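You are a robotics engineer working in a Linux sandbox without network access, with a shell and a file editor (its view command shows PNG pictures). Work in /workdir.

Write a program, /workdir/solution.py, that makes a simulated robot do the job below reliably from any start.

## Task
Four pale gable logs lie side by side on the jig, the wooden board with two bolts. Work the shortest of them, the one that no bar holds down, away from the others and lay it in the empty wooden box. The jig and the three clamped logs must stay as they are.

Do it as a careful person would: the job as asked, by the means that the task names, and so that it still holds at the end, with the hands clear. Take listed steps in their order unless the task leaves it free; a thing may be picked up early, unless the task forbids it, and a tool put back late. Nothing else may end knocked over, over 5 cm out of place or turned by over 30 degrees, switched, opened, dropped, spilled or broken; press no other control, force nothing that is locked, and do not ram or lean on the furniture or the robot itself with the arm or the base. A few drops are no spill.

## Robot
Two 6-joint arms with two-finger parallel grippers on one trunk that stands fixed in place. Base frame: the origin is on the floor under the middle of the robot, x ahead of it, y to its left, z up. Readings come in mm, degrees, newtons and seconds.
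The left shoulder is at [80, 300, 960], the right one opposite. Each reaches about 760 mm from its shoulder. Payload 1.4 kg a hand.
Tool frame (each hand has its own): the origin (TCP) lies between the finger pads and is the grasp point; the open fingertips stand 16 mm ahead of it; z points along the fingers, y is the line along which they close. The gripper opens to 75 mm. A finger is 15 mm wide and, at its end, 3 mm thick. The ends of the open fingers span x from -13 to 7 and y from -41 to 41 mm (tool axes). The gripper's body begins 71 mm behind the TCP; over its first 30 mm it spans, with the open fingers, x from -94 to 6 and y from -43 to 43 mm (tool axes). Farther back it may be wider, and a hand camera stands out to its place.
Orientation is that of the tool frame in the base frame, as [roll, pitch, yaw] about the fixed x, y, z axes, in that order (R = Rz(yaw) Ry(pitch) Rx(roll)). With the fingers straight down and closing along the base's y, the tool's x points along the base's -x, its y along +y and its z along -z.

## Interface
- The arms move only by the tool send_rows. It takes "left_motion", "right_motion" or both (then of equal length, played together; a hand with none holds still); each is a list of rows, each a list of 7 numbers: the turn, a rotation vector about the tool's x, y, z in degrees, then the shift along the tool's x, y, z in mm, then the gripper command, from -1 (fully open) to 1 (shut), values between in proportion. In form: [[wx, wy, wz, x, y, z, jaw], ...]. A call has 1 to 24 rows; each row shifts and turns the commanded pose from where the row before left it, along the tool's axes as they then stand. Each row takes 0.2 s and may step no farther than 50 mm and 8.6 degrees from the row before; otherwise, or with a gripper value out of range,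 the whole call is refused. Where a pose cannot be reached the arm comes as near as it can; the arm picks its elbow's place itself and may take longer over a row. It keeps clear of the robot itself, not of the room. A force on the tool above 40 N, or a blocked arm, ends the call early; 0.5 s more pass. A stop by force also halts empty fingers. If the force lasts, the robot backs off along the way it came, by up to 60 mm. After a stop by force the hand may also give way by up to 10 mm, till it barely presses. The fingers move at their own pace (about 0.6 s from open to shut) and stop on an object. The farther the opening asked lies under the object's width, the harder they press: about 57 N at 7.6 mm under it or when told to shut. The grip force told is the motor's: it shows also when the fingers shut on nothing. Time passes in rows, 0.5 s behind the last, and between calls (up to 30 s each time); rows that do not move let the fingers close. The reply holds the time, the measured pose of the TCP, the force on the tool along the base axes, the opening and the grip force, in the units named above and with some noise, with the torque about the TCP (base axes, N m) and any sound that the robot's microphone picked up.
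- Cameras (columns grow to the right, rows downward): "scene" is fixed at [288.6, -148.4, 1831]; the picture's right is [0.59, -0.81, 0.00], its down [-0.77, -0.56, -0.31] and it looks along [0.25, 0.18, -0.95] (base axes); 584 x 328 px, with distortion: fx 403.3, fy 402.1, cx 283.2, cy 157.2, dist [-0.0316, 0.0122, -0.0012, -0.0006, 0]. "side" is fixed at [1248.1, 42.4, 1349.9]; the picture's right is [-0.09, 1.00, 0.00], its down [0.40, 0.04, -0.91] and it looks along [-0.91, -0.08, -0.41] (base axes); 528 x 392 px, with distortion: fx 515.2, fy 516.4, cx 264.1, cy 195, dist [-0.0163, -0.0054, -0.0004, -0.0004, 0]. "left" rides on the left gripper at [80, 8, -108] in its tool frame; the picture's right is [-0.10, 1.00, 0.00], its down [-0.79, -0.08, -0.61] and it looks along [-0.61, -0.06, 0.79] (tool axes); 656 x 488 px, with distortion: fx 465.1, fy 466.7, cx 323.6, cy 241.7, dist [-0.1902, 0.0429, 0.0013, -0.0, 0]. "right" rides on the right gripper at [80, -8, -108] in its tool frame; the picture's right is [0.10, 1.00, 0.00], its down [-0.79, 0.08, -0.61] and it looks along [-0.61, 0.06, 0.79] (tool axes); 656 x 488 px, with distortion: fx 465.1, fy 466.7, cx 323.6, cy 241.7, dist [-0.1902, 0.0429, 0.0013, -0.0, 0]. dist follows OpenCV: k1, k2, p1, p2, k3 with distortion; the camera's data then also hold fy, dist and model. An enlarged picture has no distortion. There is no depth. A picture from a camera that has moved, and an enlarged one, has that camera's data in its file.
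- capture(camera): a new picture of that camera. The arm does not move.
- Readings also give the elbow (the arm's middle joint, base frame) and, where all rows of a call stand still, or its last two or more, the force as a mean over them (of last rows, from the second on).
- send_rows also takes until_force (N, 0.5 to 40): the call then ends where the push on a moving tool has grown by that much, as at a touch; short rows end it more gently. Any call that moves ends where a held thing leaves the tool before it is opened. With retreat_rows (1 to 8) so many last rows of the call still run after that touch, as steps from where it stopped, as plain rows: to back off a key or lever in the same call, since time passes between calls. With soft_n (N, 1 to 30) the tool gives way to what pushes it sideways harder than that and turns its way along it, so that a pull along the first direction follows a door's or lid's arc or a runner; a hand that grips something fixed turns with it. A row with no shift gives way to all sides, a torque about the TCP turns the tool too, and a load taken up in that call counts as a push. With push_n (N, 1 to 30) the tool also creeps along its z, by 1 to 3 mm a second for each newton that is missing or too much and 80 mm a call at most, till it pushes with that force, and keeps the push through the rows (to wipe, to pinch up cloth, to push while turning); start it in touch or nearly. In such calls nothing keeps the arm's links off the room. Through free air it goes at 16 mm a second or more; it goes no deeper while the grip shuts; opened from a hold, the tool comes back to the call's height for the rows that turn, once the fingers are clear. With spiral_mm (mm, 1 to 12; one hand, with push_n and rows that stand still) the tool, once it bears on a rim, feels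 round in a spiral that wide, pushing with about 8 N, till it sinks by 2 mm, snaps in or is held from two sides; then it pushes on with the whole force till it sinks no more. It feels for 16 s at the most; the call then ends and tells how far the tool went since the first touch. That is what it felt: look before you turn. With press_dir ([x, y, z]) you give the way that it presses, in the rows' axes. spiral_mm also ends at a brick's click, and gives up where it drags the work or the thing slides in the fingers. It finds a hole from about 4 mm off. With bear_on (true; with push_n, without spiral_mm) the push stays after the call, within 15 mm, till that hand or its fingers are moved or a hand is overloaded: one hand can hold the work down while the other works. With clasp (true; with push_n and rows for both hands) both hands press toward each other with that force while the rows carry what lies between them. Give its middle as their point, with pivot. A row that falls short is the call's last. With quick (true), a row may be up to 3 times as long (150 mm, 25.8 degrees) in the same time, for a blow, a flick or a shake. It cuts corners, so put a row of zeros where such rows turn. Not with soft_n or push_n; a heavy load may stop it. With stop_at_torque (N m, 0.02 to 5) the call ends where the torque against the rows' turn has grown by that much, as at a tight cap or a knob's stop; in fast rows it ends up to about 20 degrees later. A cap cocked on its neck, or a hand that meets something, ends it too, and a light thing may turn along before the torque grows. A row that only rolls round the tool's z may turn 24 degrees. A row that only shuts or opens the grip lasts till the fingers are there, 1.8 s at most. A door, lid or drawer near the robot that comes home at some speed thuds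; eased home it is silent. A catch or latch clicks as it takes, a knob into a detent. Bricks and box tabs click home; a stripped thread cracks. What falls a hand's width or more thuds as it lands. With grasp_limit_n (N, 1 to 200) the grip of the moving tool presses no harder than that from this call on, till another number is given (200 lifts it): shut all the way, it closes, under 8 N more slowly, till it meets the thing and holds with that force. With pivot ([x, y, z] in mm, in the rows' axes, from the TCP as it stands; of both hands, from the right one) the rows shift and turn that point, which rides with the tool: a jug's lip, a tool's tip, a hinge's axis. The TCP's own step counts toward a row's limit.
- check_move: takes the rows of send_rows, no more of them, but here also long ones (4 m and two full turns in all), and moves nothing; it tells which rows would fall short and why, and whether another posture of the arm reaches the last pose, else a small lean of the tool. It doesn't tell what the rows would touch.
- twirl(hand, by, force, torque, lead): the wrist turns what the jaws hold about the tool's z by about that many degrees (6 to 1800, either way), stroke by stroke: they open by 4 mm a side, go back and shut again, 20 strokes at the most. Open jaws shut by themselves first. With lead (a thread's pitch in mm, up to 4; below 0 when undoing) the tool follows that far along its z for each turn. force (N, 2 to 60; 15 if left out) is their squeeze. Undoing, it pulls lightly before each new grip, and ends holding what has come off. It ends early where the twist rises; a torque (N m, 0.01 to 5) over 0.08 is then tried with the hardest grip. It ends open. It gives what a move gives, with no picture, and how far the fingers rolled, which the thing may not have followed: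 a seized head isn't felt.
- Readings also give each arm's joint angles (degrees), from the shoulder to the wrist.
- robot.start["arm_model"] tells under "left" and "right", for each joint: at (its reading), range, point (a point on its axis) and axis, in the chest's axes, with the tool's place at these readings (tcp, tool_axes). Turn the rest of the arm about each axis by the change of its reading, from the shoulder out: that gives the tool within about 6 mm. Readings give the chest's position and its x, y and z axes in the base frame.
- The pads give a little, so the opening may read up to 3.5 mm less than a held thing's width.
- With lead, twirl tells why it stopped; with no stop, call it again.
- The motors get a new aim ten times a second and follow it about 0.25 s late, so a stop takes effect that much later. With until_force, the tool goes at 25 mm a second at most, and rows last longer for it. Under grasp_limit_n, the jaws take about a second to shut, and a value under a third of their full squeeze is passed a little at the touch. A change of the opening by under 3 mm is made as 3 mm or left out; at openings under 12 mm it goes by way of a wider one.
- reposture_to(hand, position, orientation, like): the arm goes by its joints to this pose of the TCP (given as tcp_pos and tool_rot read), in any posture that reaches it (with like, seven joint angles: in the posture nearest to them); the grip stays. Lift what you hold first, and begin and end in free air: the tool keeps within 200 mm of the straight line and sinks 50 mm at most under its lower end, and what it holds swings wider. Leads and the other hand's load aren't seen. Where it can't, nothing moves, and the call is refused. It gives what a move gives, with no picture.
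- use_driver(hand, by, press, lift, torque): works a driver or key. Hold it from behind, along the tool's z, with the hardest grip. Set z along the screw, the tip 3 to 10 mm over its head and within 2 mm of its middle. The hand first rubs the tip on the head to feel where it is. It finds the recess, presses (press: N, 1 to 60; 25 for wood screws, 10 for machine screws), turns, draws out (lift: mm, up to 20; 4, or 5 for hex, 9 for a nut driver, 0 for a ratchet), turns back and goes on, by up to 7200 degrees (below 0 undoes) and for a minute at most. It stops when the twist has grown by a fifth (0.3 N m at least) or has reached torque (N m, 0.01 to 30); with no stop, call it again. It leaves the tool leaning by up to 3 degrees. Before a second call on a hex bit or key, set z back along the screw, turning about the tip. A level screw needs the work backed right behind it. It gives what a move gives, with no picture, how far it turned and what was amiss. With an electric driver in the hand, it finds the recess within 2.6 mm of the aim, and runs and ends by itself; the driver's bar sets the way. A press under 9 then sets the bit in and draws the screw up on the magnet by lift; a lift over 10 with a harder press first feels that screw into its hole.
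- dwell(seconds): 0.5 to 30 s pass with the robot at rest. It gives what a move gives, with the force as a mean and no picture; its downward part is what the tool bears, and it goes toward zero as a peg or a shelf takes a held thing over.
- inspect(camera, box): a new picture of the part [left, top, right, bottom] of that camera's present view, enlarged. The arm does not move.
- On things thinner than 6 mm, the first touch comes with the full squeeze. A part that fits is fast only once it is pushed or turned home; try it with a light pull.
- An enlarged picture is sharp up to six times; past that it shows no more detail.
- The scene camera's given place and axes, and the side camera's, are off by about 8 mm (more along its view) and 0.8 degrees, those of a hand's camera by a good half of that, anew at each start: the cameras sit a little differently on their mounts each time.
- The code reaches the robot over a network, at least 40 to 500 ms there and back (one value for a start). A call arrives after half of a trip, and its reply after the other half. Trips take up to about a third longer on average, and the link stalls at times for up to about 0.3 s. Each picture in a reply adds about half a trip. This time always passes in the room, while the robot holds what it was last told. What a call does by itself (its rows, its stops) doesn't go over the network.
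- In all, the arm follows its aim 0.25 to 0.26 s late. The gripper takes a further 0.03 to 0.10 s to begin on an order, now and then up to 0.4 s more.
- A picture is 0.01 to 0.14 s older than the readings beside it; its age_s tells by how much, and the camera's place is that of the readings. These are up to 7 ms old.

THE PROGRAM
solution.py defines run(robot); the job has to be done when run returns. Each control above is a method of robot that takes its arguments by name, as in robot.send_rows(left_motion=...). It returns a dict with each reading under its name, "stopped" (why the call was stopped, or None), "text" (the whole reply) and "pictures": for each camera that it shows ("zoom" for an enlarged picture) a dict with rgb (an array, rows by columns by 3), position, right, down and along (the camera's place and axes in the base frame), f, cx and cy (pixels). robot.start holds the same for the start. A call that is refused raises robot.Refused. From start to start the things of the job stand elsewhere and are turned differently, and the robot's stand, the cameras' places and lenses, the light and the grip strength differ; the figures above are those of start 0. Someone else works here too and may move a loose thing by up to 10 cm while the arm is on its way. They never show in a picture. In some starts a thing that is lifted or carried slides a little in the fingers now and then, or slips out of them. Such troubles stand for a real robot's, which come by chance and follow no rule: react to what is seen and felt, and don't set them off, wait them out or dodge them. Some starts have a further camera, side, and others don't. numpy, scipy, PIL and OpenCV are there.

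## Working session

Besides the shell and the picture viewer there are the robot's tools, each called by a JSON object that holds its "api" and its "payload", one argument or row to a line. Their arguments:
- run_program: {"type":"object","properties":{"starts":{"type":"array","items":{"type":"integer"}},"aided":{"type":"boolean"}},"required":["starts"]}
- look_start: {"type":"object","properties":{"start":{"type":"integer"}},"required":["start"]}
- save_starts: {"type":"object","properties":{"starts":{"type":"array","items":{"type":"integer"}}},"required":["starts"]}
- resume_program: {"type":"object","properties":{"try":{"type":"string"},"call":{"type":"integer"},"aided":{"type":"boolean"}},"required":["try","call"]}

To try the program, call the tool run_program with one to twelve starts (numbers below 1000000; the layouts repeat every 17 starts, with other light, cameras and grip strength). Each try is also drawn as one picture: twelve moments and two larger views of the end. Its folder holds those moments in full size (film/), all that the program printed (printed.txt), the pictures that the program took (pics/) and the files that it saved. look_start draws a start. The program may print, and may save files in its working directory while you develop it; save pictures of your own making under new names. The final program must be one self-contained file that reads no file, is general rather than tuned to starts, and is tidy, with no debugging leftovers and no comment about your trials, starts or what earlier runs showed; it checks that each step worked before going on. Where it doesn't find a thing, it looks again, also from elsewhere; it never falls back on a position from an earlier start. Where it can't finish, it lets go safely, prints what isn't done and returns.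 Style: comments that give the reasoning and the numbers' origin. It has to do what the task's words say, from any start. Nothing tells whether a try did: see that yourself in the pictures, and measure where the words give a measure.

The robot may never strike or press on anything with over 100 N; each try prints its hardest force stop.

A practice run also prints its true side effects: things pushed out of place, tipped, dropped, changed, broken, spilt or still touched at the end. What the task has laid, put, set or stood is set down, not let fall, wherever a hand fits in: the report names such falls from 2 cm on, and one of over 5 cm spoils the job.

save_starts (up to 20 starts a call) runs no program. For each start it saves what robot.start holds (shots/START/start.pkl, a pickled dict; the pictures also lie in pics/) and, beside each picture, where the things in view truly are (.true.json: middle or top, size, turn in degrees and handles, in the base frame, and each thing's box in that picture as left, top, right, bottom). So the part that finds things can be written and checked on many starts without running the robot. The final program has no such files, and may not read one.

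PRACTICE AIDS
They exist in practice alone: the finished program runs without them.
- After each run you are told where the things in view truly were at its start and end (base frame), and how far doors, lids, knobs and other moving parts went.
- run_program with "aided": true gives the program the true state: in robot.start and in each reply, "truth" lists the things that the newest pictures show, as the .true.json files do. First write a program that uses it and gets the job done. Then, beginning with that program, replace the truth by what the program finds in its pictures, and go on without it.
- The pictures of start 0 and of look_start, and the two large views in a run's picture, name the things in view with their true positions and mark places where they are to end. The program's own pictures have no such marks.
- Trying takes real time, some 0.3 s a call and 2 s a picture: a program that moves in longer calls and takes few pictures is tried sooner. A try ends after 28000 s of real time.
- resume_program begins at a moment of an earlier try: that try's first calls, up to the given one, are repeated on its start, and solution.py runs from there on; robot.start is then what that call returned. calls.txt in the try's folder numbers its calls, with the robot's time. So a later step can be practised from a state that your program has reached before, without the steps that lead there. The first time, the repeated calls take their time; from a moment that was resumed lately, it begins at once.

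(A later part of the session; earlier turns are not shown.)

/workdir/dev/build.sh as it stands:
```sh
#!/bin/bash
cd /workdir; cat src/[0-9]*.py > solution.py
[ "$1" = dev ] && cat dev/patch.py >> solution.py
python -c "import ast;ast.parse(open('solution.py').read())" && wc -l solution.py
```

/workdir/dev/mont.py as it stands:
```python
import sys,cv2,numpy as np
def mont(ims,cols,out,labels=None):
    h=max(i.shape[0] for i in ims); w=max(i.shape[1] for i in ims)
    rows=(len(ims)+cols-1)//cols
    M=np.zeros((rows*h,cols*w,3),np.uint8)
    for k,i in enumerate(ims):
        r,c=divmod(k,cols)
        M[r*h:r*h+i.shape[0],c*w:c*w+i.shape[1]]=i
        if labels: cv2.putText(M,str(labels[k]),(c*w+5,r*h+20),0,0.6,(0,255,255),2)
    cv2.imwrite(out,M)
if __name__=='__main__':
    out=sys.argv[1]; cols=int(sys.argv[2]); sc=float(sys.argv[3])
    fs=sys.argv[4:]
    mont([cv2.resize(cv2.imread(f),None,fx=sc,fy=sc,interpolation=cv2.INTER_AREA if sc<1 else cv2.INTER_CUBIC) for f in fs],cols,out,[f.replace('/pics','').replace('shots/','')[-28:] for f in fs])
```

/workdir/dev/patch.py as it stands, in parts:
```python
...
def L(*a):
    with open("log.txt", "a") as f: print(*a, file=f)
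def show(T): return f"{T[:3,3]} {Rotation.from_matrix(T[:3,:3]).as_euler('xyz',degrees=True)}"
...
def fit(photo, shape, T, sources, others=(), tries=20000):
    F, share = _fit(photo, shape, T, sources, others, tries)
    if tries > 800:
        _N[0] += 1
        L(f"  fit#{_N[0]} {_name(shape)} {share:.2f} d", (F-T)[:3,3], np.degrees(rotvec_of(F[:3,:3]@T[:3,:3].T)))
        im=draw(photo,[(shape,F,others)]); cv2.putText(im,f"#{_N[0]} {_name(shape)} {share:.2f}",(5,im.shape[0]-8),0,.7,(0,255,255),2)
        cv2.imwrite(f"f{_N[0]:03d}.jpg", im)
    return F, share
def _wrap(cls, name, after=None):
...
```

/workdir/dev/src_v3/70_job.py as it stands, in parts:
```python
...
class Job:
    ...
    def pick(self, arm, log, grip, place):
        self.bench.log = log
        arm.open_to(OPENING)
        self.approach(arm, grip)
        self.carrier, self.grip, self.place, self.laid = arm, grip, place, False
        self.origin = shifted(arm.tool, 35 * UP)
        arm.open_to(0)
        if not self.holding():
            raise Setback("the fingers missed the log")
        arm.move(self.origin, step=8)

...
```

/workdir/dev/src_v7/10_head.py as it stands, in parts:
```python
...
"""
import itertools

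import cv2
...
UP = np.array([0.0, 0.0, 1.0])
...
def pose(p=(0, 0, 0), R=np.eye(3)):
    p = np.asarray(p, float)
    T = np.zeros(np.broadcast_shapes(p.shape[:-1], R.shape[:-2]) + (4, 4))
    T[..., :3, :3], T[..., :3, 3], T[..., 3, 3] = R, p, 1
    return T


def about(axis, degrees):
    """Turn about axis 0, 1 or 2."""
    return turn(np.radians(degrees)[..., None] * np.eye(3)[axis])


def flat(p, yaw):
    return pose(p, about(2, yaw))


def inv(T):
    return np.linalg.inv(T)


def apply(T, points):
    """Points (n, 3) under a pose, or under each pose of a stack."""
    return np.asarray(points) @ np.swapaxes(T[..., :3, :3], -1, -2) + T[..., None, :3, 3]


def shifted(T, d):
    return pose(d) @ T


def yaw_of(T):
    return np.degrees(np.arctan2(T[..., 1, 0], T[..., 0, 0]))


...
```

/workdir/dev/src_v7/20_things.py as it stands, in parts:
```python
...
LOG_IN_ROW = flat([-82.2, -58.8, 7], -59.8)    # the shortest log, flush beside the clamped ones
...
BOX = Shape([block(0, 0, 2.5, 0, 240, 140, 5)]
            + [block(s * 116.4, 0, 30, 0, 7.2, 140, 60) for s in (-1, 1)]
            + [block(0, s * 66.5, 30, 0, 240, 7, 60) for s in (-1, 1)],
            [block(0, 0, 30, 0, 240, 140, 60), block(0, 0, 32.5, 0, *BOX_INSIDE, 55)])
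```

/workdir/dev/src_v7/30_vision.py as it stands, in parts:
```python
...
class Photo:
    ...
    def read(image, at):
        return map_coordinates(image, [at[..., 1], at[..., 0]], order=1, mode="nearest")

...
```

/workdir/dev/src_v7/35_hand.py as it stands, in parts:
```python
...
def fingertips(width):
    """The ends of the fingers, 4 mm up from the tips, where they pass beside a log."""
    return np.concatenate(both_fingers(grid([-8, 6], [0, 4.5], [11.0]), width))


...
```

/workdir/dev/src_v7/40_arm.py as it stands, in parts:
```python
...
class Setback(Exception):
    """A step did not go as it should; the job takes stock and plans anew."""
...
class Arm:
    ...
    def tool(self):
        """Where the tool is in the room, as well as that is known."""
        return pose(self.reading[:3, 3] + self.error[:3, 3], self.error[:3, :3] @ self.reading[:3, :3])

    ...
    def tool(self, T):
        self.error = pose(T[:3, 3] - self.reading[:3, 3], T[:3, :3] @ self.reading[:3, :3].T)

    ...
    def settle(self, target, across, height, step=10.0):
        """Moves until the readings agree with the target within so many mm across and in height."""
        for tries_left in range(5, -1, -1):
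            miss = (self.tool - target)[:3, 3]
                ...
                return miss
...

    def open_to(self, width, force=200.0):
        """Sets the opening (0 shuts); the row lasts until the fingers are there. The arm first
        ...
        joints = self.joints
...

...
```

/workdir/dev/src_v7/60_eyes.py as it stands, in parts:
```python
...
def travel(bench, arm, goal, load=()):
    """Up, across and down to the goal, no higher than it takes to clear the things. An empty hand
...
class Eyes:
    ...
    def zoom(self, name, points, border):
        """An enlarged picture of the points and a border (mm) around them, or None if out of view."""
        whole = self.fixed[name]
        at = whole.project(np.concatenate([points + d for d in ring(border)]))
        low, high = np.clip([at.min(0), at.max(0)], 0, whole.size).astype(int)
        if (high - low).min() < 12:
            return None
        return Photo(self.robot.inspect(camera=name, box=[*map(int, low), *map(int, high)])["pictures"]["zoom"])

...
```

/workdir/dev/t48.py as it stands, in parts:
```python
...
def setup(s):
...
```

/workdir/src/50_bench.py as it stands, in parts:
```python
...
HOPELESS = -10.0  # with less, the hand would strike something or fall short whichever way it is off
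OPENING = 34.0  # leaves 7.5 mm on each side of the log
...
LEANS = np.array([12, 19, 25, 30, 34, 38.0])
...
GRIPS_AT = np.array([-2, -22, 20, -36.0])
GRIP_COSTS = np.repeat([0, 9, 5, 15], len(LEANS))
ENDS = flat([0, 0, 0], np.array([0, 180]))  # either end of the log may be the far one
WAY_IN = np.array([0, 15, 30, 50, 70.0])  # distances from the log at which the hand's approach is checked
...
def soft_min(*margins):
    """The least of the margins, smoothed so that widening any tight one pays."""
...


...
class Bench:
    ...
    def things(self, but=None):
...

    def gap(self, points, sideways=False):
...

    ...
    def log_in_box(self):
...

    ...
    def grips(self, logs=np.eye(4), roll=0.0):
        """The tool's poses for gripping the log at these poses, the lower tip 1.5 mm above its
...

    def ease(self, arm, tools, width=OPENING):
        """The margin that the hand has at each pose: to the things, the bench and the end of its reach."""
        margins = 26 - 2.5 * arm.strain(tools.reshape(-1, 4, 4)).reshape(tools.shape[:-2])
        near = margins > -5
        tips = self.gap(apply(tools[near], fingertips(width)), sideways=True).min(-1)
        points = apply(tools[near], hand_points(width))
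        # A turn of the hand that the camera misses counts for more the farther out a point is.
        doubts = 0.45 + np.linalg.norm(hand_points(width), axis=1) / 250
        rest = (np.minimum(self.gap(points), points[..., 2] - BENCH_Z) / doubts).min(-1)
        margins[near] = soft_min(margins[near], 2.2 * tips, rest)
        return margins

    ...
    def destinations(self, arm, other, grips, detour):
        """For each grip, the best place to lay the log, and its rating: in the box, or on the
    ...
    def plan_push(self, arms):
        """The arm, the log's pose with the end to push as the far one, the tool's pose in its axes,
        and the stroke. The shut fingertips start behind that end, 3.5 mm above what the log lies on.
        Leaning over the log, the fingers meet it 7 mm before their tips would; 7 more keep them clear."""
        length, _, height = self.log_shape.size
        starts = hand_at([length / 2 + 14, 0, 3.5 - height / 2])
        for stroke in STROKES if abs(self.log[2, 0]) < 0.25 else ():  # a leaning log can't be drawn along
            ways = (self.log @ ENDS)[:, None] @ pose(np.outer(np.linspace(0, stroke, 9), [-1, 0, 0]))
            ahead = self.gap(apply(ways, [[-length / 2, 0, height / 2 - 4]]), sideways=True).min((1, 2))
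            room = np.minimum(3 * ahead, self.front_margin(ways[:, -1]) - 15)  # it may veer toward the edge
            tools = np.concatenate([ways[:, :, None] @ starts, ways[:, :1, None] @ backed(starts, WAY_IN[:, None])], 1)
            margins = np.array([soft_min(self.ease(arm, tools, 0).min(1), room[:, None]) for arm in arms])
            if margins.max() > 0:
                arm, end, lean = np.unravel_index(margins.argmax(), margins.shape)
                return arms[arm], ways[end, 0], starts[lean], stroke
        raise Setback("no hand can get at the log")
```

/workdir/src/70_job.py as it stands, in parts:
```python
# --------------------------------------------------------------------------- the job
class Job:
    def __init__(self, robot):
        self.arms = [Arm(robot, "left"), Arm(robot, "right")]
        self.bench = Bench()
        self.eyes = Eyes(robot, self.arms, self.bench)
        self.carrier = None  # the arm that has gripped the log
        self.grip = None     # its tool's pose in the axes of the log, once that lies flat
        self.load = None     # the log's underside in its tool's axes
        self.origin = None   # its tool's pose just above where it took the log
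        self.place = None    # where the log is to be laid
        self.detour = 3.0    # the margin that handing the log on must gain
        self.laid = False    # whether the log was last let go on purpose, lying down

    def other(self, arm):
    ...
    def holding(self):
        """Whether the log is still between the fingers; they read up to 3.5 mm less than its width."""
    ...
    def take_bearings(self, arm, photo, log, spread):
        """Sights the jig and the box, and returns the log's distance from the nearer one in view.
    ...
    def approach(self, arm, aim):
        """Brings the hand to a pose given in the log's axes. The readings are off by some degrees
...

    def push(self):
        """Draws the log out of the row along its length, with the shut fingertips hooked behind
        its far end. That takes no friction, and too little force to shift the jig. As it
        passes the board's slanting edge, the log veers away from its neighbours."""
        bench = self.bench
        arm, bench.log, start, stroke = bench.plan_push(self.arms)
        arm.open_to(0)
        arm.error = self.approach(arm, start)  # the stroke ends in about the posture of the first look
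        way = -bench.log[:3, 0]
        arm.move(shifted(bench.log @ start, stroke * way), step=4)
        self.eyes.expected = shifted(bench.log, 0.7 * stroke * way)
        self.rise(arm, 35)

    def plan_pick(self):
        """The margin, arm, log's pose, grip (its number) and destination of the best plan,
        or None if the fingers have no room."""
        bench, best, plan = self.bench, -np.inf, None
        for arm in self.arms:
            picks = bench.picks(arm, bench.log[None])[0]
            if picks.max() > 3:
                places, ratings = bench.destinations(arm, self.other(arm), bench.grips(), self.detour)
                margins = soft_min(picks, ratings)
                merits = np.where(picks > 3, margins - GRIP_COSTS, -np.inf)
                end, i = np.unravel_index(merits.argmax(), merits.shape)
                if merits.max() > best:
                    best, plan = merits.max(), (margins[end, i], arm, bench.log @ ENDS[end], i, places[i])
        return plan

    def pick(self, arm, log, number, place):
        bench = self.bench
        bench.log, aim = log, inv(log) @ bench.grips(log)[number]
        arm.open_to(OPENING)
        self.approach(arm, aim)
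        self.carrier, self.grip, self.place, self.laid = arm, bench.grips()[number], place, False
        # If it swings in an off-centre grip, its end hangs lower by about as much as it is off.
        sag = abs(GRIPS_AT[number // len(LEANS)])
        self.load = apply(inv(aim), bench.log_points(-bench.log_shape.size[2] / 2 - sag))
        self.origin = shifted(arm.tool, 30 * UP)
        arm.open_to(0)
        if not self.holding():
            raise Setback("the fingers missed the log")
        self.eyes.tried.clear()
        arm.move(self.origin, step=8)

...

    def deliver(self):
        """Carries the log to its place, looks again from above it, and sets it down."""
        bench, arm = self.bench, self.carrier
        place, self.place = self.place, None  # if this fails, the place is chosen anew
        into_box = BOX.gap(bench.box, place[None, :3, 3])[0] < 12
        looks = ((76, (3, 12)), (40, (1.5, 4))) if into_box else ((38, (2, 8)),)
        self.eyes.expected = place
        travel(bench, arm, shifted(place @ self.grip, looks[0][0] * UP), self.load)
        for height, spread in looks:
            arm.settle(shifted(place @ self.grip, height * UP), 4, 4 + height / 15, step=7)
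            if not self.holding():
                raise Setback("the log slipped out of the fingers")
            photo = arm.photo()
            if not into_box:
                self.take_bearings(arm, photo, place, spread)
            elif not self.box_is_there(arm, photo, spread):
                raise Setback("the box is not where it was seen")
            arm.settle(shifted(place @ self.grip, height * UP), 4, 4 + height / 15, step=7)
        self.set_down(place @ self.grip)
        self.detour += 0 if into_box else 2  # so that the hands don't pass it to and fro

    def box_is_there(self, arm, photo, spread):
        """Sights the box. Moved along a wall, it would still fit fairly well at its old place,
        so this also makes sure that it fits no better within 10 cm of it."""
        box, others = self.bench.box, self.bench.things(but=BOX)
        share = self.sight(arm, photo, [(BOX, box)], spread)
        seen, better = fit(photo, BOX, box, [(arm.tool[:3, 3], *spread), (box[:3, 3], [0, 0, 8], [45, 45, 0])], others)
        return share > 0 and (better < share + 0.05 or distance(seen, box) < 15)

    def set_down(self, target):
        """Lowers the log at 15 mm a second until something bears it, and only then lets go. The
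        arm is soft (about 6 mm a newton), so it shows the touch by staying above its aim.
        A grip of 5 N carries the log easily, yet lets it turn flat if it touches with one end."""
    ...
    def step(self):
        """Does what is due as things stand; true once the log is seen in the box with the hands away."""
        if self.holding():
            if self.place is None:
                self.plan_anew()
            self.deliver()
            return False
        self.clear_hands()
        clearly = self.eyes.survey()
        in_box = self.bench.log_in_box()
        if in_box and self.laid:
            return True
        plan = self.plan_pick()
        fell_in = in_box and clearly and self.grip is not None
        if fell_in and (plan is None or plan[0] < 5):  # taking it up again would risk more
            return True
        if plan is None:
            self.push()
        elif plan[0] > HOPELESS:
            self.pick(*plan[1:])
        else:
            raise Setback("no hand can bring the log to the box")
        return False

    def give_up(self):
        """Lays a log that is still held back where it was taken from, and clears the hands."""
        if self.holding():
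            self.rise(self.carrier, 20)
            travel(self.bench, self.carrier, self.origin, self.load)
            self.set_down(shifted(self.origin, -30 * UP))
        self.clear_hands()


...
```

```bash
cd /workdir && cat dev/patch.py dev/exp6.py dev/sum.py dev/t47.py dev/t48.py dev/t44.py; ls runs | tail -30
```

```text
# ======== development logging ========
import time as _time
np.set_printoptions(precision=1, suppress=True, linewidth=200)
_N = [0]; _R = [None]
def L(*a):
    with open("log.txt", "a") as f: print(*a, file=f)
def show(T): return f"{T[:3,3]} {Rotation.from_matrix(T[:3,:3]).as_euler('xyz',degrees=True)}"
def _name(shape):
    if isinstance(shape,Group): return 'h'+''.join(_name(t[0]) for t in shape.things)
    return {id(JIG):'JIG',id(BOX):'BOX',id(LOGS[0]):'LOG',id(LOGS[1]):'LOGe'}.get(id(shape),'FING')
def draw(ph,items):
    im=np.ascontiguousarray(ph.rgb[...,::-1]).copy()
    for sh,T,oth in items:
        s=ph.samples(sh,T,oth,400)
        if not len(s[0]): continue
        _,_,miss,_,_=ph.match(s,T[None])
        for (x,y),m in zip(ph.project(apply(T,s[0])),np.linalg.norm(miss[0],axis=1)):
            cv2.circle(im,(int(x*16),int(y*16)),16,(0,200,0) if m<2 else (0,0,255),-1,cv2.LINE_AA,4)
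    return im
_fit = fit
def fit(photo, shape, T, sources, others=(), tries=20000):
    F, share = _fit(photo, shape, T, sources, others, tries)
    if tries > 800:
        _N[0] += 1
        L(f"  fit#{_N[0]} {_name(shape)} {share:.2f} d", (F-T)[:3,3], np.degrees(rotvec_of(F[:3,:3]@T[:3,:3].T)))
        im=draw(photo,[(shape,F,others)]); cv2.putText(im,f"#{_N[0]} {_name(shape)} {share:.2f}",(5,im.shape[0]-8),0,.7,(0,255,255),2)
        cv2.imwrite(f"f{_N[0]:03d}.jpg", im)
    return F, share
def _wrap(cls, name, after=None):
    old = getattr(cls, name)
    def new(self, *a, **k):
        if not after: L(f"{name} t={_time.process_time():.0f}")
        try: r = old(self, *a, **k)
        except Setback as e:
            L("!!", name, e); raise
        if after: after(self, r, *a, **k)
        return r
    setattr(cls, name, new)
def _moved(self, r, *t, **k):
    L(f"    {self.side[0]} move to", t[-1][:3,3], "err", (self.tool-t[-1])[:3,3], np.degrees(rotvec_of(self.tool[:3,:3]@t[-1][:3,:3].T)), "q", self.joints, "lead", self.aim_joints-self.joints, "w", self.width, k.get("press",""))
def _sent(self, r, w, **k): L(f"    {self.side[0]} open_to", w, k, self.tool[:3,3], "w", self.width)
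def _login(self, r, photo, *a):
    r = max(r, key=lambda f: (self.merit(f), f[0]))
    _N[0] += 1
    L(f"  log_in#{_N[0]} {a[0]} r={a[2]} score {r[0]:.2f}", _name(r[1]), show(r[2]) if r[1] else None)
    if r[1]:
        im=draw(photo,[(r[1],r[2],self.bench.things())]); cv2.putText(im,f"#{_N[0]} log_in {r[0]:.2f}",(5,im.shape[0]-8),0,.7,(0,255,255),2); cv2.imwrite(f"f{_N[0]:03d}.jpg", im)
_wrap(Arm,'move',_moved); _wrap(Arm,'open_to',_sent); _wrap(Eyes,'log_in',_login)
_wrap(Eyes,'survey',lambda s,r: L("SURVEY jig",show(s.bench.jig),"box",show(s.bench.box),"log",show(s.bench.log),"in jig",show(inv(s.bench.jig)@s.bench.log),"front",show(s.bench.front)))
_wrap(Job,'sight',lambda s,r,arm,*a,**k: L("  sight",round(float(r),2),"error",show(arm.error)))
_wrap(Job,'plan_pick',lambda s,r: L("PLAN",r and (round(float(r[0]),1),r[1].side,round(float(yaw_of(r[2]))),int(GRIPS_AT[r[3]//6]),int(LEANS[r[3]%6]),show(r[4]))))
_wrap(Bench,'plan_push',lambda s,r,*a: L("PUSH",r[0].side,show(r[1]),show(r[2])))
_wrap(Bench,'destinations',lambda s,r,arm,*a: L("  dest",arm.side,r[1].max().round(1)))
for _m in ('push','pick','deliver','set_down','clear_hands','plan_anew','give_up'): _wrap(Job,_m)

_wrap(Arm,'renew_aim',lambda s,r: L("  renew_aim lead", s.aim_joints-s.joints))
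_run = run
class _Spy:
    def __init__(self, robot): self._r = robot; self._last = {}
    def __getattr__(self, name):
        f = getattr(self._r, name)
        if name not in ("capture", "inspect", "send_rows"): return f
        def call(**k):
            r = f(**k)
            if name != "send_rows":
                for t in r.get("truth") or []:
                    if t["name"] in ("shortest gable log", "kit box") and "centre" in t:
                        v = (t["centre"], t.get("yaw"), t.get("tilt"), t.get("foot_top_z"))
                        if v != self._last.get(t["name"]): L("TRUE", f"t={r.get('time_s')}", t["name"], *v)
                        self._last[t["name"]] = v
            elif r["stopped"]: L("TEXT", r["stopped"][:60])
            return r
        return call
def run(robot): _run(_Spy(robot))

_F = {"drops": 0, "box": 0, "rng": None, "just": False}
_travel = travel
def travel(bench, arm, goal, load=()):
    if len(load) and _F["drops"] < NDROPS and _F["rng"].random() < 0.75:
        _F["drops"] += 1
        move = arm.move
        def part(A, B, G):
            way = between(A, B, 5, 2); k = int(_F["rng"].uniform(0.1, 1.0) * len(way))
            move(A, way[k])
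        arm.move = part
        try: _travel(bench, arm, goal, load)
        finally: del arm.move
        L("TEXT FAKE DROP at", show(arm.tool))
        arm.open_to(26); arm.open_to(0)
        raise Setback("fake slip %d" % _F["drops"])
    _travel(bench, arm, goal, load)
_deliver = Job.deliver
def _fake_deliver(self):
    b = self.bench
    if _F["box"] < NBOX and _F["drops"] >= NDROPS and BOX.gap(b.box, self.place[None, :3, 3])[0] < 12:
        _F["box"] += 1; g = _F["rng"]; a = g.uniform(0.5 * np.pi, 1.5 * np.pi)
        new = flat(b.box[:3, 3] + g.uniform(25, 100) * np.array([np.cos(a), np.sin(a), 0]), yaw_of(b.box) + g.uniform(-6, 6))
        L("TEXT FAKE BOX", show(b.box), "->", show(new))
        self.place = new @ inv(b.box) @ self.place; b.box = new
    _deliver(self)
Job.deliver = _fake_deliver
def run(robot):
    _F["rng"] = np.random.default_rng(int(robot.start["pictures"]["scene"]["rgb"].sum()) % 100000)
    _run(_Spy(robot))
NDROPS, NBOX = 3, 1
import sys,glob,re
for d in sorted(sum([glob.glob('/workdir/runs/'+a+'*') for a in sys.argv[1:]],[])):
    print('==',d.split('/')[-1], '|'.join(l.strip() for l in open(d+'/printed.txt')))
    fits={}
    for l in open(d+'/log.txt'):
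        m=re.match(r'  (fit|log_in)#(\d+) (\w+) (?:r=\d+ score )?([\d.]+)',l)
        if m: fits.setdefault(m[3],[]).append(m[4][1:]); continue
        if l.startswith('SURVEY'): print('   ',' '.join(k+':'+''.join(v) for k,v in fits.items())); fits={}; print('   S',re.sub(r'jig \[.*?box(.*?\]).*?log(.*?)in jig.*',r'box\1 log\2',re.sub(r'\s+',' ',l[6:]),count=1).strip()[:400])
        elif l.startswith(('PLAN','PUSH','!!','TRUE','TEXT')): print('  ',re.sub(r'\s+',' ',l).replace('t=None ','').replace('shortest gable ','').replace('.0','').strip()[:200])
    print('   ',' '.join(k+':'+''.join(v) for k,v in fits.items()))
exec(open('/workdir/dev/vt.py').read())
R=pickle.load(open('/workdir/dev/held2.pkl','rb'))
rows=[];ims=[]
for o in R:
    ph=Photo(loadpic(o['f'])); ph.camera=o['cam']; tool=o['tool']; mask_fingers(ph,tool,o['w'])
    shape=LOGS[0] if o['w']>16 else LOGS[1]
    log=tool@inv(o['grip']); A=about(2,yaw_of(log))
    seen,share=fit(ph,shape,log,[(tool[:3,3],2.5,3)],[(BOX,o['boxT'])],3000)
    t=np.array(o['log'][:3]); a=(log[:3,3]-t)@A; b=(seen[:3,3]-t)@A
    rows.append([o['k'],o['bshare'],share,*a,*b,len(ph.samples(shape,log,[(BOX,o['boxT'])])[0])])
    print(o['run'][-14:],o['k'],o['plan'][3:5],'box %.2f log %.2f'%(o['bshare'],share),a,b,rows[-1][-1])
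    ims.append(draw(ph,[(shape,seen)])[20:320,200:460])
rows=np.array(rows)
for k in (0,1):
    r=rows[rows[:,0]==k]; print(k,len(r),'mean',r[:,3:9].mean(0),'sd',r[:,3:9].std(0))
mont(ims[:56:2],7,'/workdir/dev/m.png')
import os; os.environ['OMP_NUM_THREADS']='1'; os.environ['OPENBLAS_NUM_THREADS']='1'
exec(open('/workdir/dev/vt.py').read())
from multiprocessing import Pool
def setup(s):
    d=pickle.load(open(f'/workdir/shots/{s}/start.pkl','rb'))
    class R: start=d
    job=Job(R); b=job.bench; b.jig,b.box=truth(s); b.overview=job.eyes.fixed['scene']
    b.front=flat([b.jig[0,3]-184,0,870],0)
    return job,b
def cases(s,n):
    job,b=setup(s); g=np.random.default_rng(s)
    b.log=b.resting(LOGS[0],b.jig@flat([-135,-10,0],-51))
    plan=job.plan_pick(); spots=[b.log]+([plan[4]]*3 if BOX.gap(b.box,plan[4][None,:3,3])[0]>12 else [])
    out=[]
    for _ in range(3000):
        T=spots[g.integers(len(spots))]; a=g.uniform(0,2*np.pi)
        T=flat([*(T[:2,3]+g.uniform(30,100)*np.array([np.cos(a),np.sin(a)])),877],yaw_of(T))
        pts=apply(T,b.log_points())
        if b.ground(pts).max()<871 and b.gap(pts).min()>8 and apply(inv(b.front),pts)[:,0].min()>-15: out.append(T)
        if len(out)==n: break
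    return job,b,out
def one(s):
    job,b,logs=cases(s,40); rows=[]
    for T in logs:
        b.log=T
        m=[max(b.picks(a,T[None],roll=r)[0].max() for a in job.arms for r in rs) for rs in ((0,),(15,-15),(22,-22))]
        try: push=b.plan_push(job.arms)[3]
        except Setback: push=0
        pts=apply(T,b.log_points())
        rows.append([s,*T[:2,3],yaw_of(T),BOX.gap(b.box,pts).min(),JIG.gap(b.jig,pts).min(),*m,push])
    return rows
if __name__=='__main__':
    with Pool(2) as p: R=np.array(sum(p.map(one,range(17)),[]))
    np.save('/workdir/dev/cover.npy',R)
    print(len(R),'straight',(R[:,6]>3).mean(),'or push',((R[:,6]>3)|(R[:,9]>0)).mean(),'roll15',(R[:,6:8].max(1)>3).mean(),'roll22',(R[:,6:9].max(1)>3).mean())
    for t in (3,0,-3,-6): print(t,(R[:,6:8].max(1)>t).mean(),((R[:,6:8].max(1)>t)|(R[:,9]>0)).mean())
    print(R[R[:,6:8].max(1)<3])
exec(open('/workdir/dev/vt.py').read())
import traceback
d=pickle.load(open('/workdir/shots/3/start.pkl','rb'))
class R:
    start=d
    class Refused(Exception): pass
job=Job(R); b=job.bench; b.jig,b.box=truth(3); b.log=b.jig@LOG_IN_ROW
b.overview=job.eyes.fixed['scene']; b.front=flat([480,0,870],0)
def attempt(name,f):
    try: r=f(); print(name,'ok',str(r)[:100].replace('\n',' '))
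    except Setback as e: print(name,'setback',e)
    except Exception: print(name,'CRASH'); traceback.print_exc(limit=-2)
far=flat([5000,5000,877],0)
ph=job.eyes.fixed['scene']
job.eyes.expected=b.log
attempt('no spots',lambda: job.eyes.log_guesses(ph,far,30,4))
attempt('log_in out of view',lambda: [f[0] for f in job.eyes.log_in(ph,'scene',flat([400,900,877],0),30)])
blank=dict(d['pictures']['scene']); blank['rgb']=np.full_like(blank['rgb'],128)
attempt('blank photo',lambda: Photo(blank))
pb=Photo(blank)
attempt('blank log_in',lambda: [f[0] for f in job.eyes.log_in(pb,'scene',b.log,70)])
poses=level_poses(np.arange(*WORK_X,40),np.arange(*WORK_Y,40),np.arange(0,360,30),BENCH_Z)
attempt('blank search',lambda: len(search(pb,BOX,poses,4,6)))
attempt('blank fit',lambda: fit(pb,BOX,b.box,[(b.box[:3,3],1,5)],[],800)[1])
b.front=flat([900,0,870],0)
attempt('no bench places',lambda: b.places_on_bench()[0].shape)
b.box=flat([900,-600,870],0)
attempt('destinations',lambda: b.destinations(job.arms[0],job.arms[1],b.grips(),3)[1])
b.log=flat([560,100,877],20); b.jig=flat([700,400,870],0)@JIG_REST
attempt('plan_pick',lambda: job.plan_pick()[:2])
b.log=flat([1000,0,877],20)
attempt('plan_pick far',lambda: job.plan_pick())
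attempt('plan_push far',lambda: b.plan_push(job.arms))
038_start140
038_start146
039_start1011
039_start1017
039_start152
039_start2010
039_start33
039_start9
040_start160
040_start163
040_start166
040_start169
041_start3000
041_start3001
041_start3002
041_start3003
041_start3004
041_start3005
041_start3006
041_start3007
041_start3008
041_start3009
041_start3010
041_start3011
042_start3004
042_start3006
044_start3006
045_start3006
046_start3006
047_start3006
```

```bash
cd /workdir && time python dev/t47.py | tail -4; cat dev/vt.py | head -40; cat runs/041_start3004/printed.txt runs/041_start3006/printed.txt
```

```text
/042_start3006 0 (-2, 38) box 0.59 log 0.63 [-1.7  2.5  3.3] [-0.8  1.8  3.1] 172
/042_start3006 1 (-2, 38) box 0.63 log 0.81 [-3.5 -1.   1.8] [-3.6 -0.9  1. ] 20
0 53 mean [-2.3  0.3  2.  -1.7  0.1  1.7] sd [1.7 0.8 1.6 1.2 0.8 0.9]
1 52 mean [-1.3 -0.   1.7 -0.8 -0.2  1.2] sd [2.  0.8 1.6 1.3 0.8 0.7]
import sys,glob,pickle,json,time,os
sys.path.insert(0,'/workdir/dev')
from mont import mont
for f in sorted(glob.glob('/workdir/src/[1-8]*.py')): exec(compile(open(f).read(),f,'exec'))
np.set_printoptions(precision=1,suppress=True,linewidth=200)
def loadpic(f):
    c=json.load(open(f[:-4]+'.json')); c['rgb']=cv2.imread(f)[...,::-1].copy(); return c
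def draw(ph,items,scale=1,edges=False):
    im=cv2.resize(np.ascontiguousarray(ph.rgb[...,::-1]),None,fx=scale,fy=scale,interpolation=cv2.INTER_CUBIC)
    if edges:
        for (x,y),t in zip(ph.edge_at,ph.edge_trust): im[int(np.clip((y+.5)*scale,0,im.shape[0]-1)),int(np.clip((x+.5)*scale,0,im.shape[1]-1))]=(255,int(255*t),0)
    for sh,T in items:
        s=ph.samples(sh,T,[i for i in items if i[0] is not sh],400)
        if not len(s[0]): continue
        _,_,miss,_,_=ph.match(s,T[None])
        for (x,y),m in zip(ph.project(apply(T,s[0])),np.linalg.norm(miss[0],axis=1)):
            cv2.circle(im,(int(((x+.5)*scale-.5)*16),int(((y+.5)*scale-.5)*16)),16,(0,200,0) if m<1.5 else (0,0,255),-1,cv2.LINE_AA,4)
    return im
def show(T): return f"{T[:3,3]} rpy {Rotation.from_matrix(T[:3,:3]).as_euler('xyz',degrees=True)}"
def rtool(rep,side): return pose(rep[side+'_tcp_pos'],Rotation.from_euler('xyz',rep[side+'_tool_rot'],degrees=True).as_matrix())
def calib(s,side):
    d=pickle.load(open(f'/workdir/shots/{s}/start.pkl','rb')); ph=Photo(d['pictures'][side]); M=inv(rtool(d,side))@ph.camera; ph.camera=M
    F,sc=fit(ph,OpenFingers(75),np.eye(4),[(M[:3,3],.45,5.)],tries=4000)
    return M,inv(F)@M
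def handphoto(f,cal,w):
    ph=Photo(loadpic(f)); tool=ph.camera@inv(cal[0]); ph.camera=tool@cal[1]; mask_fingers(ph,tool,w); return ph,tool
def truth(s):
    T={}
    for c in ['scene','side','left','right']:
        for t in json.load(open(f'/workdir/shots/{s}/pics/000_{c}.true.json'))['things']:
            if 'centre' in t: T.setdefault(t['name'],t)
    j=T['small parts jig']['centre']; b=T['kit box']
    return flat([j[0]+1.5,j[1],870],0)@JIG_REST, flat([*b['centre'][:2],870],b['yaw'])
Setback: the log is not where it was seen
Setback: no hand can get at the log
Setback: no hand can get at the log
Setback: no hand can get at the log
Setback: no hand can get at the log
The shortest log lies in the box.
Setback: the log is not where it was seen
Setback: the box is not where it was seen
Setback: no hand can get at the log
Setback: no hand can get at the log
Setback: no hand can get at the log
Setback: no hand can get at the log
Setback: no hand can get at the log
Not done: the shortest log was not seen lying in the box.
real	0m38.443s
user	0m38.381s
sys	0m0.479s
```

```bash
cd /workdir && python - <<'EOF'
import re
def sub(path, old, new):
    s=open(path).read(); assert s.count(old)==1, (path, old, s.count(old)); open(path,'w').write(s.replace(old,new))

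B='src/50_bench.py'
sub(B,'''ENDS = flat(''','''# Beside a wall the hand may roll away from it, since a finger's outer face slopes by 19 degrees.
ROLLS = (15.0, -15.0)
ENDS = flat(''')
sub(B,'''        near = margins > -5
        tips = self.gap(apply(tools[near], fingertips(width)), sideways=True).min(-1)
''','''        near = margins > HOPELESS
        tips = apply(tools[near], fingertips(width))
        tips[..., 2] = np.minimum(tips, np.roll(tips, 4, 1))[..., 2]  # a rolled hand's upper tip sinks as it shuts
        tips = self.gap(tips, sideways=True).min(-1)
''')
sub(B,'''        and the stroke. The shut fingertips start behind that end, 3.5 mm above what the log lies on.
        Leaning over the log, the fingers meet it 7 mm before their tips would; 7 more keep them clear."""''',
'''        and the stroke; or None. The shut fingertips start behind that end, 3.5 mm above what the log lies
        on. Leaning over the log, the fingers meet it 7 mm before their tips would; 7 more keep them clear."""''')
sub(B,'''        raise Setback("no hand can get at the log")
''','''        return None
''')

J='src/70_job.py'
sub(J,'''class Job:
''','''# A way to take the log and lay it down: its margin, the arm, the log's pose (with the chosen end as the
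# far one), the number of the grip, the hand's roll, and the pose in which the log is to be laid.
Plan = collections.namedtuple("Plan", "margin arm log number roll place")


class Job:
''')
sub(J,'''        self.laid = False    # whether the log was last let go on purpose, lying down
''','''        self.boxed = False   # whether the log was last being brought into the box
        self.laid = False    # whether it was last let go on purpose, lying down
''')
sub(J,'''    def push(self):
''','''    def push(self, arm, log, start, stroke):
''')
sub(J,'''        arm, bench.log, start, stroke = bench.plan_push(self.arms)
''','''        bench.log = log
''')
s=open(J).read()
a=s.index('    def plan_pick(self):'); b=s.index('        # If it swings in an off-centre')
s=s[:a]+'''    def plan_pick(self, rolls, least):
        """The best plan that leaves the fingers the least margin at one of these rolls, or None."""
        bench, best, plan = self.bench, -np.inf, None
        for arm in self.arms:
            picks = np.array([bench.picks(arm, bench.log[None], roll=roll)[0] for roll in rolls])
            if picks.max() > least:
                places, ratings = bench.destinations(arm, self.other(arm), bench.grips(), self.detour)
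                margins = soft_min(picks, ratings)
                merits = np.where((picks > least) & (margins > HOPELESS), margins - GRIP_COSTS, -np.inf)
                roll, end, i = np.unravel_index(merits.argmax(), merits.shape)
                if merits.max() > best:
                    best = merits.max()
                    plan = Plan(margins[roll, end, i], arm, bench.log @ ENDS[end], i, rolls[roll], places[i])
        return plan

    def pick(self, plan):
        bench, arm = self.bench, plan.arm
        bench.log, aim = plan.log, inv(plan.log) @ bench.grips(plan.log, plan.roll)[plan.number]
        arm.open_to(OPENING)
        self.approach(arm, aim)
        self.carrier, self.place, self.boxed, self.laid = arm, plan.place, False, False
        # The pads roll the log until it lies square between them.
        self.grip = pose(R=about(0, -plan.roll)) @ bench.grips(roll=plan.roll)[plan.number]
'''+s[b:]
s=s.replace('GRIPS_AT[number //','GRIPS_AT[plan.number //')
a=s.index('    def deliver(self):'); b=s.index('    def box_is_there')
s=s[:a]+'''    def deliver(self):
        """Carries the log to its place, looks again from above it, and sets it down. Laid across
        the box, the log has under 10 mm to spare at each end, so it is lined up above the rim."""
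        bench, arm = self.bench, self.carrier
        place, self.place = self.place, None  # if this fails, the place is chosen anew
        self.boxed = BOX.gap(bench.box, place[None, :3, 3])[0] < 12
        looks = ((76, (3, 12)), (40, (1.5, 4))) if self.boxed else ((38, (2, 8)),)
        self.eyes.expected = place
        place = place @ pose([-2, 0, 0])  # the hand strays outward by about this much as it sinks
        travel(bench, arm, shifted(place @ self.grip, looks[0][0] * UP), self.load)
        for height, spread in looks:
            arm.settle(shifted(place @ self.grip, height * UP), 4, 4 + height / 15, step=7)
            if not self.holding():
                raise Setback("the log slipped out of the fingers")
            photo = arm.photo()
            if not self.boxed:
                self.take_bearings(arm, photo, place, spread)
            elif not self.box_is_there(arm, photo, spread):
                raise Setback("the box is not where it was seen")
            self.sight_load(arm, photo)
            arm.settle(shifted(place @ self.grip, height * UP), 2.5, 4 + height / 15, step=7)
        self.set_down(place @ self.grip)
        self.detour += 0 if self.boxed else 2  # so that the hands don't pass it to and fro

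    def sight_load(self, arm, photo):
        """Corrects where the log sits in the fingers: it is gripped a few millimetres off, and may slide."""
        log = arm.tool @ inv(self.grip)
        seen, share = fit(photo, self.bench.log_shape, log, [(arm.tool[:3, 3], 2.5, 3)], self.bench.things(), 3000)
        if share > 0.5:
            self.grip = inv(pose(seen[:3, 3], log[:3, :3])) @ arm.tool

'''+s[b:]
a=s.index('        in_box = self.bench.log_in_box()'); b=s.index('    def give_up')
s=s[:a]+'''        in_box = self.boxed and self.bench.log_in_box()
        if in_box and self.laid:
            return True
        plan = self.plan_pick([0.0], 3) or self.plan_pick(ROLLS, 3)
        if in_box and clearly and (plan is None or plan.margin < 5):
            return True  # it slipped into the box, and taking it up again would risk more
        push = None if plan else self.bench.plan_push(self.arms)
        if push:
            self.push(*push)
            return False
        plan = plan or self.plan_pick([0.0, *ROLLS], HOPELESS)  # the soft arm may then brush a wall
        if plan is None:
            raise Setback("no hand can bring the log to the box")
        self.pick(plan)
        return False

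'''+s[b:]
open(J,'w').write(s)
sub('src/10_head.py','import itertools\n','import collections\nimport itertools\n')
sub('dev/patch.py','''_wrap(Job,'plan_pick',lambda s,r: L("PLAN",r and (round(float(r[0]),1),r[1].side,round(float(yaw_of(r[2]))),int(GRIPS_AT[r[3]//6]),int(LEANS[r[3]%6]),show(r[4]))))''',
'''_wrap(Job,'plan_pick',lambda s,r,*a: r and L("PLAN",(round(float(r[0]),1),r[1].side,round(float(yaw_of(r[2]))),int(GRIPS_AT[r[3]//6]),int(LEANS[r[3]%6]),show(r.place)),"roll",r.roll))
_wrap(Job,'sight_load',lambda s,r,arm,*a: L("  load", (arm.tool@inv(s.grip))[:3,3], "grip", s.grip[:3,3]))''')
sub('dev/patch.py','''L("PUSH",r[0].side,show(r[1]),show(r[2])))''','''r and L("PUSH",r[0].side,show(r[1]),show(r[2])))''')
EOF
sed -n 100,260p src/70_job.py
```

```text
        arm.move(backed(bench.log @ aim, 6), step=5)
        if arm.settle(bench.log @ aim, 3, 2.5, step=4)[2] > 7:
            raise Setback("the fingers did not get down to the log")
        return errors[0]

    def push(self, arm, log, start, stroke):
        """Draws the log out of the row along its length, with the shut fingertips hooked behind
        its far end. That takes no friction, and too little force to shift the jig. As it
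        passes the board's slanting edge, the log veers away from its neighbours."""
        bench = self.bench
        bench.log = log
        arm.open_to(0)
        arm.error = self.approach(arm, start)  # the stroke ends in about the posture of the first look
        way = -bench.log[:3, 0]
        arm.move(shifted(bench.log @ start, stroke * way), step=4)
        self.eyes.expected = shifted(bench.log, 0.7 * stroke * way)
        self.rise(arm, 35)

    def plan_pick(self, rolls, least):
        """The best plan that leaves the fingers the least margin at one of these rolls, or None."""
        bench, best, plan = self.bench, -np.inf, None
        for arm in self.arms:
            picks = np.array([bench.picks(arm, bench.log[None], roll=roll)[0] for roll in rolls])
            if picks.max() > least:
                places, ratings = bench.destinations(arm, self.other(arm), bench.grips(), self.detour)
                margins = soft_min(picks, ratings)
                merits = np.where((picks > least) & (margins > HOPELESS), margins - GRIP_COSTS, -np.inf)
                roll, end, i = np.unravel_index(merits.argmax(), merits.shape)
                if merits.max() > best:
                    best = merits.max()
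                    plan = Plan(margins[roll, end, i], arm, bench.log @ ENDS[end], i, rolls[roll], places[i])
        return plan

    def pick(self, plan):
        bench, arm = self.bench, plan.arm
        bench.log, aim = plan.log, inv(plan.log) @ bench.grips(plan.log, plan.roll)[plan.number]
        arm.open_to(OPENING)
        self.approach(arm, aim)
        self.carrier, self.place, self.boxed, self.laid = arm, plan.place, False, False
        # The pads roll the log until it lies square between them.
        self.grip = pose(R=about(0, -plan.roll)) @ bench.grips(roll=plan.roll)[plan.number]
        # If it swings in an off-centre grip, its end hangs lower by about as much as it is off.
        sag = abs(GRIPS_AT[plan.number // len(LEANS)])
        self.load = apply(inv(aim), bench.log_points(-bench.log_shape.size[2] / 2 - sag))
        self.origin = shifted(arm.tool, 30 * UP)
        arm.open_to(0)
        if not self.holding():
            raise Setback("the fingers missed the log")
        self.eyes.tried.clear()
        arm.move(self.origin, step=8)

    def plan_anew(self):
        """Backs off with the log, looks where the box is now, and chooses a place for this grip."""
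        arm = self.carrier
        self.rise(arm, 20)
        travel(self.bench, arm, self.origin, self.load)
        self.eyes.find_box()
        places, ratings = self.bench.destinations(arm, self.other(arm), self.grip[None], self.detour)
        if ratings[0] < HOPELESS:
            raise Setback("no hand can bring the log to the box")
        self.place = places[0]

    def deliver(self):
        """Carries the log to its place, looks again from above it, and sets it down. Laid across
        the box, the log has under 10 mm to spare at each end, so it is lined up above the rim."""
        bench, arm = self.bench, self.carrier
        place, self.place = self.place, None  # if this fails, the place is chosen anew
        self.boxed = BOX.gap(bench.box, place[None, :3, 3])[0] < 12
        looks = ((76, (3, 12)), (40, (1.5, 4))) if self.boxed else ((38, (2, 8)),)
        self.eyes.expected = place
        place = place @ pose([-2, 0, 0])  # the hand strays outward by about this much as it sinks
        travel(bench, arm, shifted(place @ self.grip, looks[0][0] * UP), self.load)
        for height, spread in looks:
            arm.settle(shifted(place @ self.grip, height * UP), 4, 4 + height / 15, step=7)
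            if not self.holding():
                raise Setback("the log slipped out of the fingers")
            photo = arm.photo()
            if not self.boxed:
                self.take_bearings(arm, photo, place, spread)
            elif not self.box_is_there(arm, photo, spread):
                raise Setback("the box is not where it was seen")
            self.sight_load(arm, photo)
            arm.settle(shifted(place @ self.grip, height * UP), 2.5, 4 + height / 15, step=7)
        self.set_down(place @ self.grip)
        self.detour += 0 if self.boxed else 2  # so that the hands don't pass it to and fro

    def sight_load(self, arm, photo):
        """Corrects where the log sits in the fingers: it is gripped a few millimetres off, and may slide."""
        log = arm.tool @ inv(self.grip)
        seen, share = fit(photo, self.bench.log_shape, log, [(arm.tool[:3, 3], 2.5, 3)], self.bench.things(), 3000)
        if share > 0.5:
            self.grip = inv(pose(seen[:3, 3], log[:3, :3])) @ arm.tool

    def box_is_there(self, arm, photo, spread):
        """Sights the box. Moved along a wall, it would still fit fairly well at its old place,
        so this also makes sure that it fits no better within 10 cm of it."""
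        box, others = self.bench.box, self.bench.things(but=BOX)
        share = self.sight(arm, photo, [(BOX, box)], spread)
        seen, better = fit(photo, BOX, box, [(arm.tool[:3, 3], *spread), (box[:3, 3], [0, 0, 8], [45, 45, 0])], others)
        return share > 0 and (better < share + 0.05 or distance(seen, box) < 15)

    def set_down(self, target):
        """Lowers the log at 15 mm a second until something bears it, and only then lets go. The
        arm is soft (about 6 mm a newton), so it shows the touch by staying above its aim.
        A grip of 5 N carries the log easily, yet lets it turn flat if it touches with one end."""
        arm = self.carrier
        arm.open_to(0, force=5)
        for depth in (9, 18, 27):
            arm.move(shifted(target, -depth * UP), step=3)
            if arm.tool[2, 3] > target[2, 3] - depth + 5:
                break
        if arm.tool[2, 3] > target[2, 3] + 18:
            arm.open_to(0)
            raise Setback("something is in the way of the log")
        self.carrier, self.laid = None, True
        arm.open_to(OPENING)
        self.rise(arm, 40)

    def step(self):
        """Does what is due as things stand; true once the log is seen in the box with the hands away."""
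        if self.holding():
            if self.place is None:
                self.plan_anew()
            self.deliver()
            return False
        self.clear_hands()
        clearly = self.eyes.survey()
        in_box = self.boxed and self.bench.log_in_box()
        if in_box and self.laid:
            return True
        plan = self.plan_pick([0.0], 3) or self.plan_pick(ROLLS, 3)
        if in_box and clearly and (plan is None or plan.margin < 5):
            return True  # it slipped into the box, and taking it up again would risk more
        push = None if plan else self.bench.plan_push(self.arms)
        if push:
            self.push(*push)
            return False
        plan = plan or self.plan_pick([0.0, *ROLLS], HOPELESS)  # the soft arm may then brush a wall
        if plan is None:
            raise Setback("no hand can bring the log to the box")
        self.pick(plan)
        return False

    def give_up(self):
        """Lays a log that is still held back where it was taken from, and clears the hands."""
        if self.holding():
            self.rise(self.carrier, 20)
            travel(self.bench, self.carrier, self.origin, self.load)
            self.set_down(shifted(self.origin, -30 * UP))
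        self.clear_hands()


def run(robot):
    """Six steps do the job when nothing goes wrong; the rest is for setbacks."""
    job, setbacks = Job(robot), []
    for _ in range(24):
        try:
            if job.step():
                print("The shortest log lies in the box.")
                return
        except (Setback, robot.Refused) as setback:
```

```bash
cd /workdir && dev/build.sh dev && awk 'length>120{print FILENAME": "FNR}' src/*.py; cat > dev/t49.py <<'EOF'
exec(open('/workdir/dev/t48.py').read().split("def one")[0])
job,b=setup(14)
b.box=flat([683,-162,870],99)
for yaw in (9,):
    b.log=flat([703,-200,909],yaw)@pose(R=about(1,-30))
    for a in job.arms:
        for r in (0,15,-15): print(a.side,r,b.picks(a,b.log[None],roll=r)[0].max(1))
    p=job.plan_pick([0.,15.,-15.],HOPELESS); print(p and (p.margin,p.arm.side,p.number,p.roll,show(p.place)))
for s in range(17):
    job,b=setup(s); b.log=b.jig@LOG_IN_ROW
    t=time.process_time()
    print(s,job.plan_pick([0.],3),job.plan_pick(ROLLS,3),job.plan_pick([0.,*ROLLS],HOPELESS) is None,round(time.process_time()-t,1))
EOF
python dev/t49.py
```

```text
1407 solution.py
left 0 [-251.7 -604. ]
left 15 [-268.  -306.4]
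left -15 [-192.8 -692.1]
right 0 [  10.4 -559.9]
right 15 [   6.7 -632.2]
right -15 [   6.9 -490.3]
(np.float64(-5.352224084681607), 'right', np.int64(5), -15.0, '[ 688.6 -197.6  882. ] rpy [0. 0. 9.]')
0 None None False 4.5
1 None None False 8.7
2 None None False 10.8
3 None None False 6.1
4 None None False 5.2
5 None None False 5.0
6 None None False 9.5
7 None None False 5.2
8 None None False 4.2
9 None None False 9.5
10 None None False 5.2
11 None None False 1.7
12 None None False 5.2
13 None None False 4.6
14 None None False 7.2
15 None None False 4.8
16 None None False 4.7
```

```bash
cd /workdir && cat > dev/t49.py <<'EOF'
exec(open('/workdir/dev/t48.py').read().split("def one")[0])
for s in range(17):
    job,b=setup(s); b.log=b.jig@LOG_IN_ROW
    print(s,[round(max(b.picks(a,b.log[None],roll=r)[0].max() for a in job.arms),1) for r in (0,15,-15)])
EOF
python dev/t49.py; sed -n 135,150p runs/041_start3006/calls.txt | cut -c1-150; sed -n 66,80p runs/041_start3004/calls.txt | cut -c1-150
```

```text
0 [np.float64(-7.0), np.float64(-9.5), np.float64(-10.6)]
1 [np.float64(-7.0), np.float64(-9.5), np.float64(-10.6)]
2 [np.float64(-7.0), np.float64(-9.5), np.float64(-10.6)]
3 [np.float64(-7.0), np.float64(-9.5), np.float64(-10.6)]
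4 [np.float64(-7.0), np.float64(-9.5), np.float64(-10.6)]
5 [np.float64(-7.0), np.float64(-9.5), np.float64(-10.6)]
6 [np.float64(-7.0), np.float64(-9.5), np.float64(-10.6)]
7 [np.float64(-7.0), np.float64(-9.5), np.float64(-10.6)]
8 [np.float64(-7.0), np.float64(-9.5), np.float64(-10.6)]
9 [np.float64(-7.0), np.float64(-9.5), np.float64(-10.6)]
10 [np.float64(-7.0), np.float64(-9.5), np.float64(-10.6)]
11 [np.float64(-7.0), np.float64(-9.5), np.float64(-10.6)]
12 [np.float64(-7.0), np.float64(-9.5), np.float64(-10.6)]
13 [np.float64(-7.0), np.float64(-9.5), np.float64(-10.6)]
14 [np.float64(-7.0), np.float64(-9.5), np.float64(-10.6)]
15 [np.float64(-7.0), np.float64(-9.5), np.float64(-10.6)]
16 [np.float64(-7.0), np.float64(-9.5), np.float64(-10.6)]
135 263.2 s send_rows
136 264.3 s send_rows
137 268.9 s send_rows
138 270.3 s send_rows
139 271.6 s send_rows
140 273.8 s send_rows
141 279.3 s send_rows
142 282.2 s send_rows
143 283.1 s send_rows
144 284.4 s send_rows
145 284.6 s inspect
146 285.2 s inspect
147 285.8 s inspect
148 287.2 s inspect
149 287.9 s inspect
150 288.4 s inspect
66 107.9 s inspect
67 115.8 s send_rows
68 117.1 s send_rows
69 122.1 s send_rows
70 123.7 s dwell
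71 123.9 s capture
72 129.7 s send_rows
73 130.6 s send_rows
74 131.8 s send_rows
75 132.0 s inspect
76 132.6 s inspect
77 133.1 s inspect
78 134.3 s inspect
79 134.8 s inspect
80 135.4 s inspect
```

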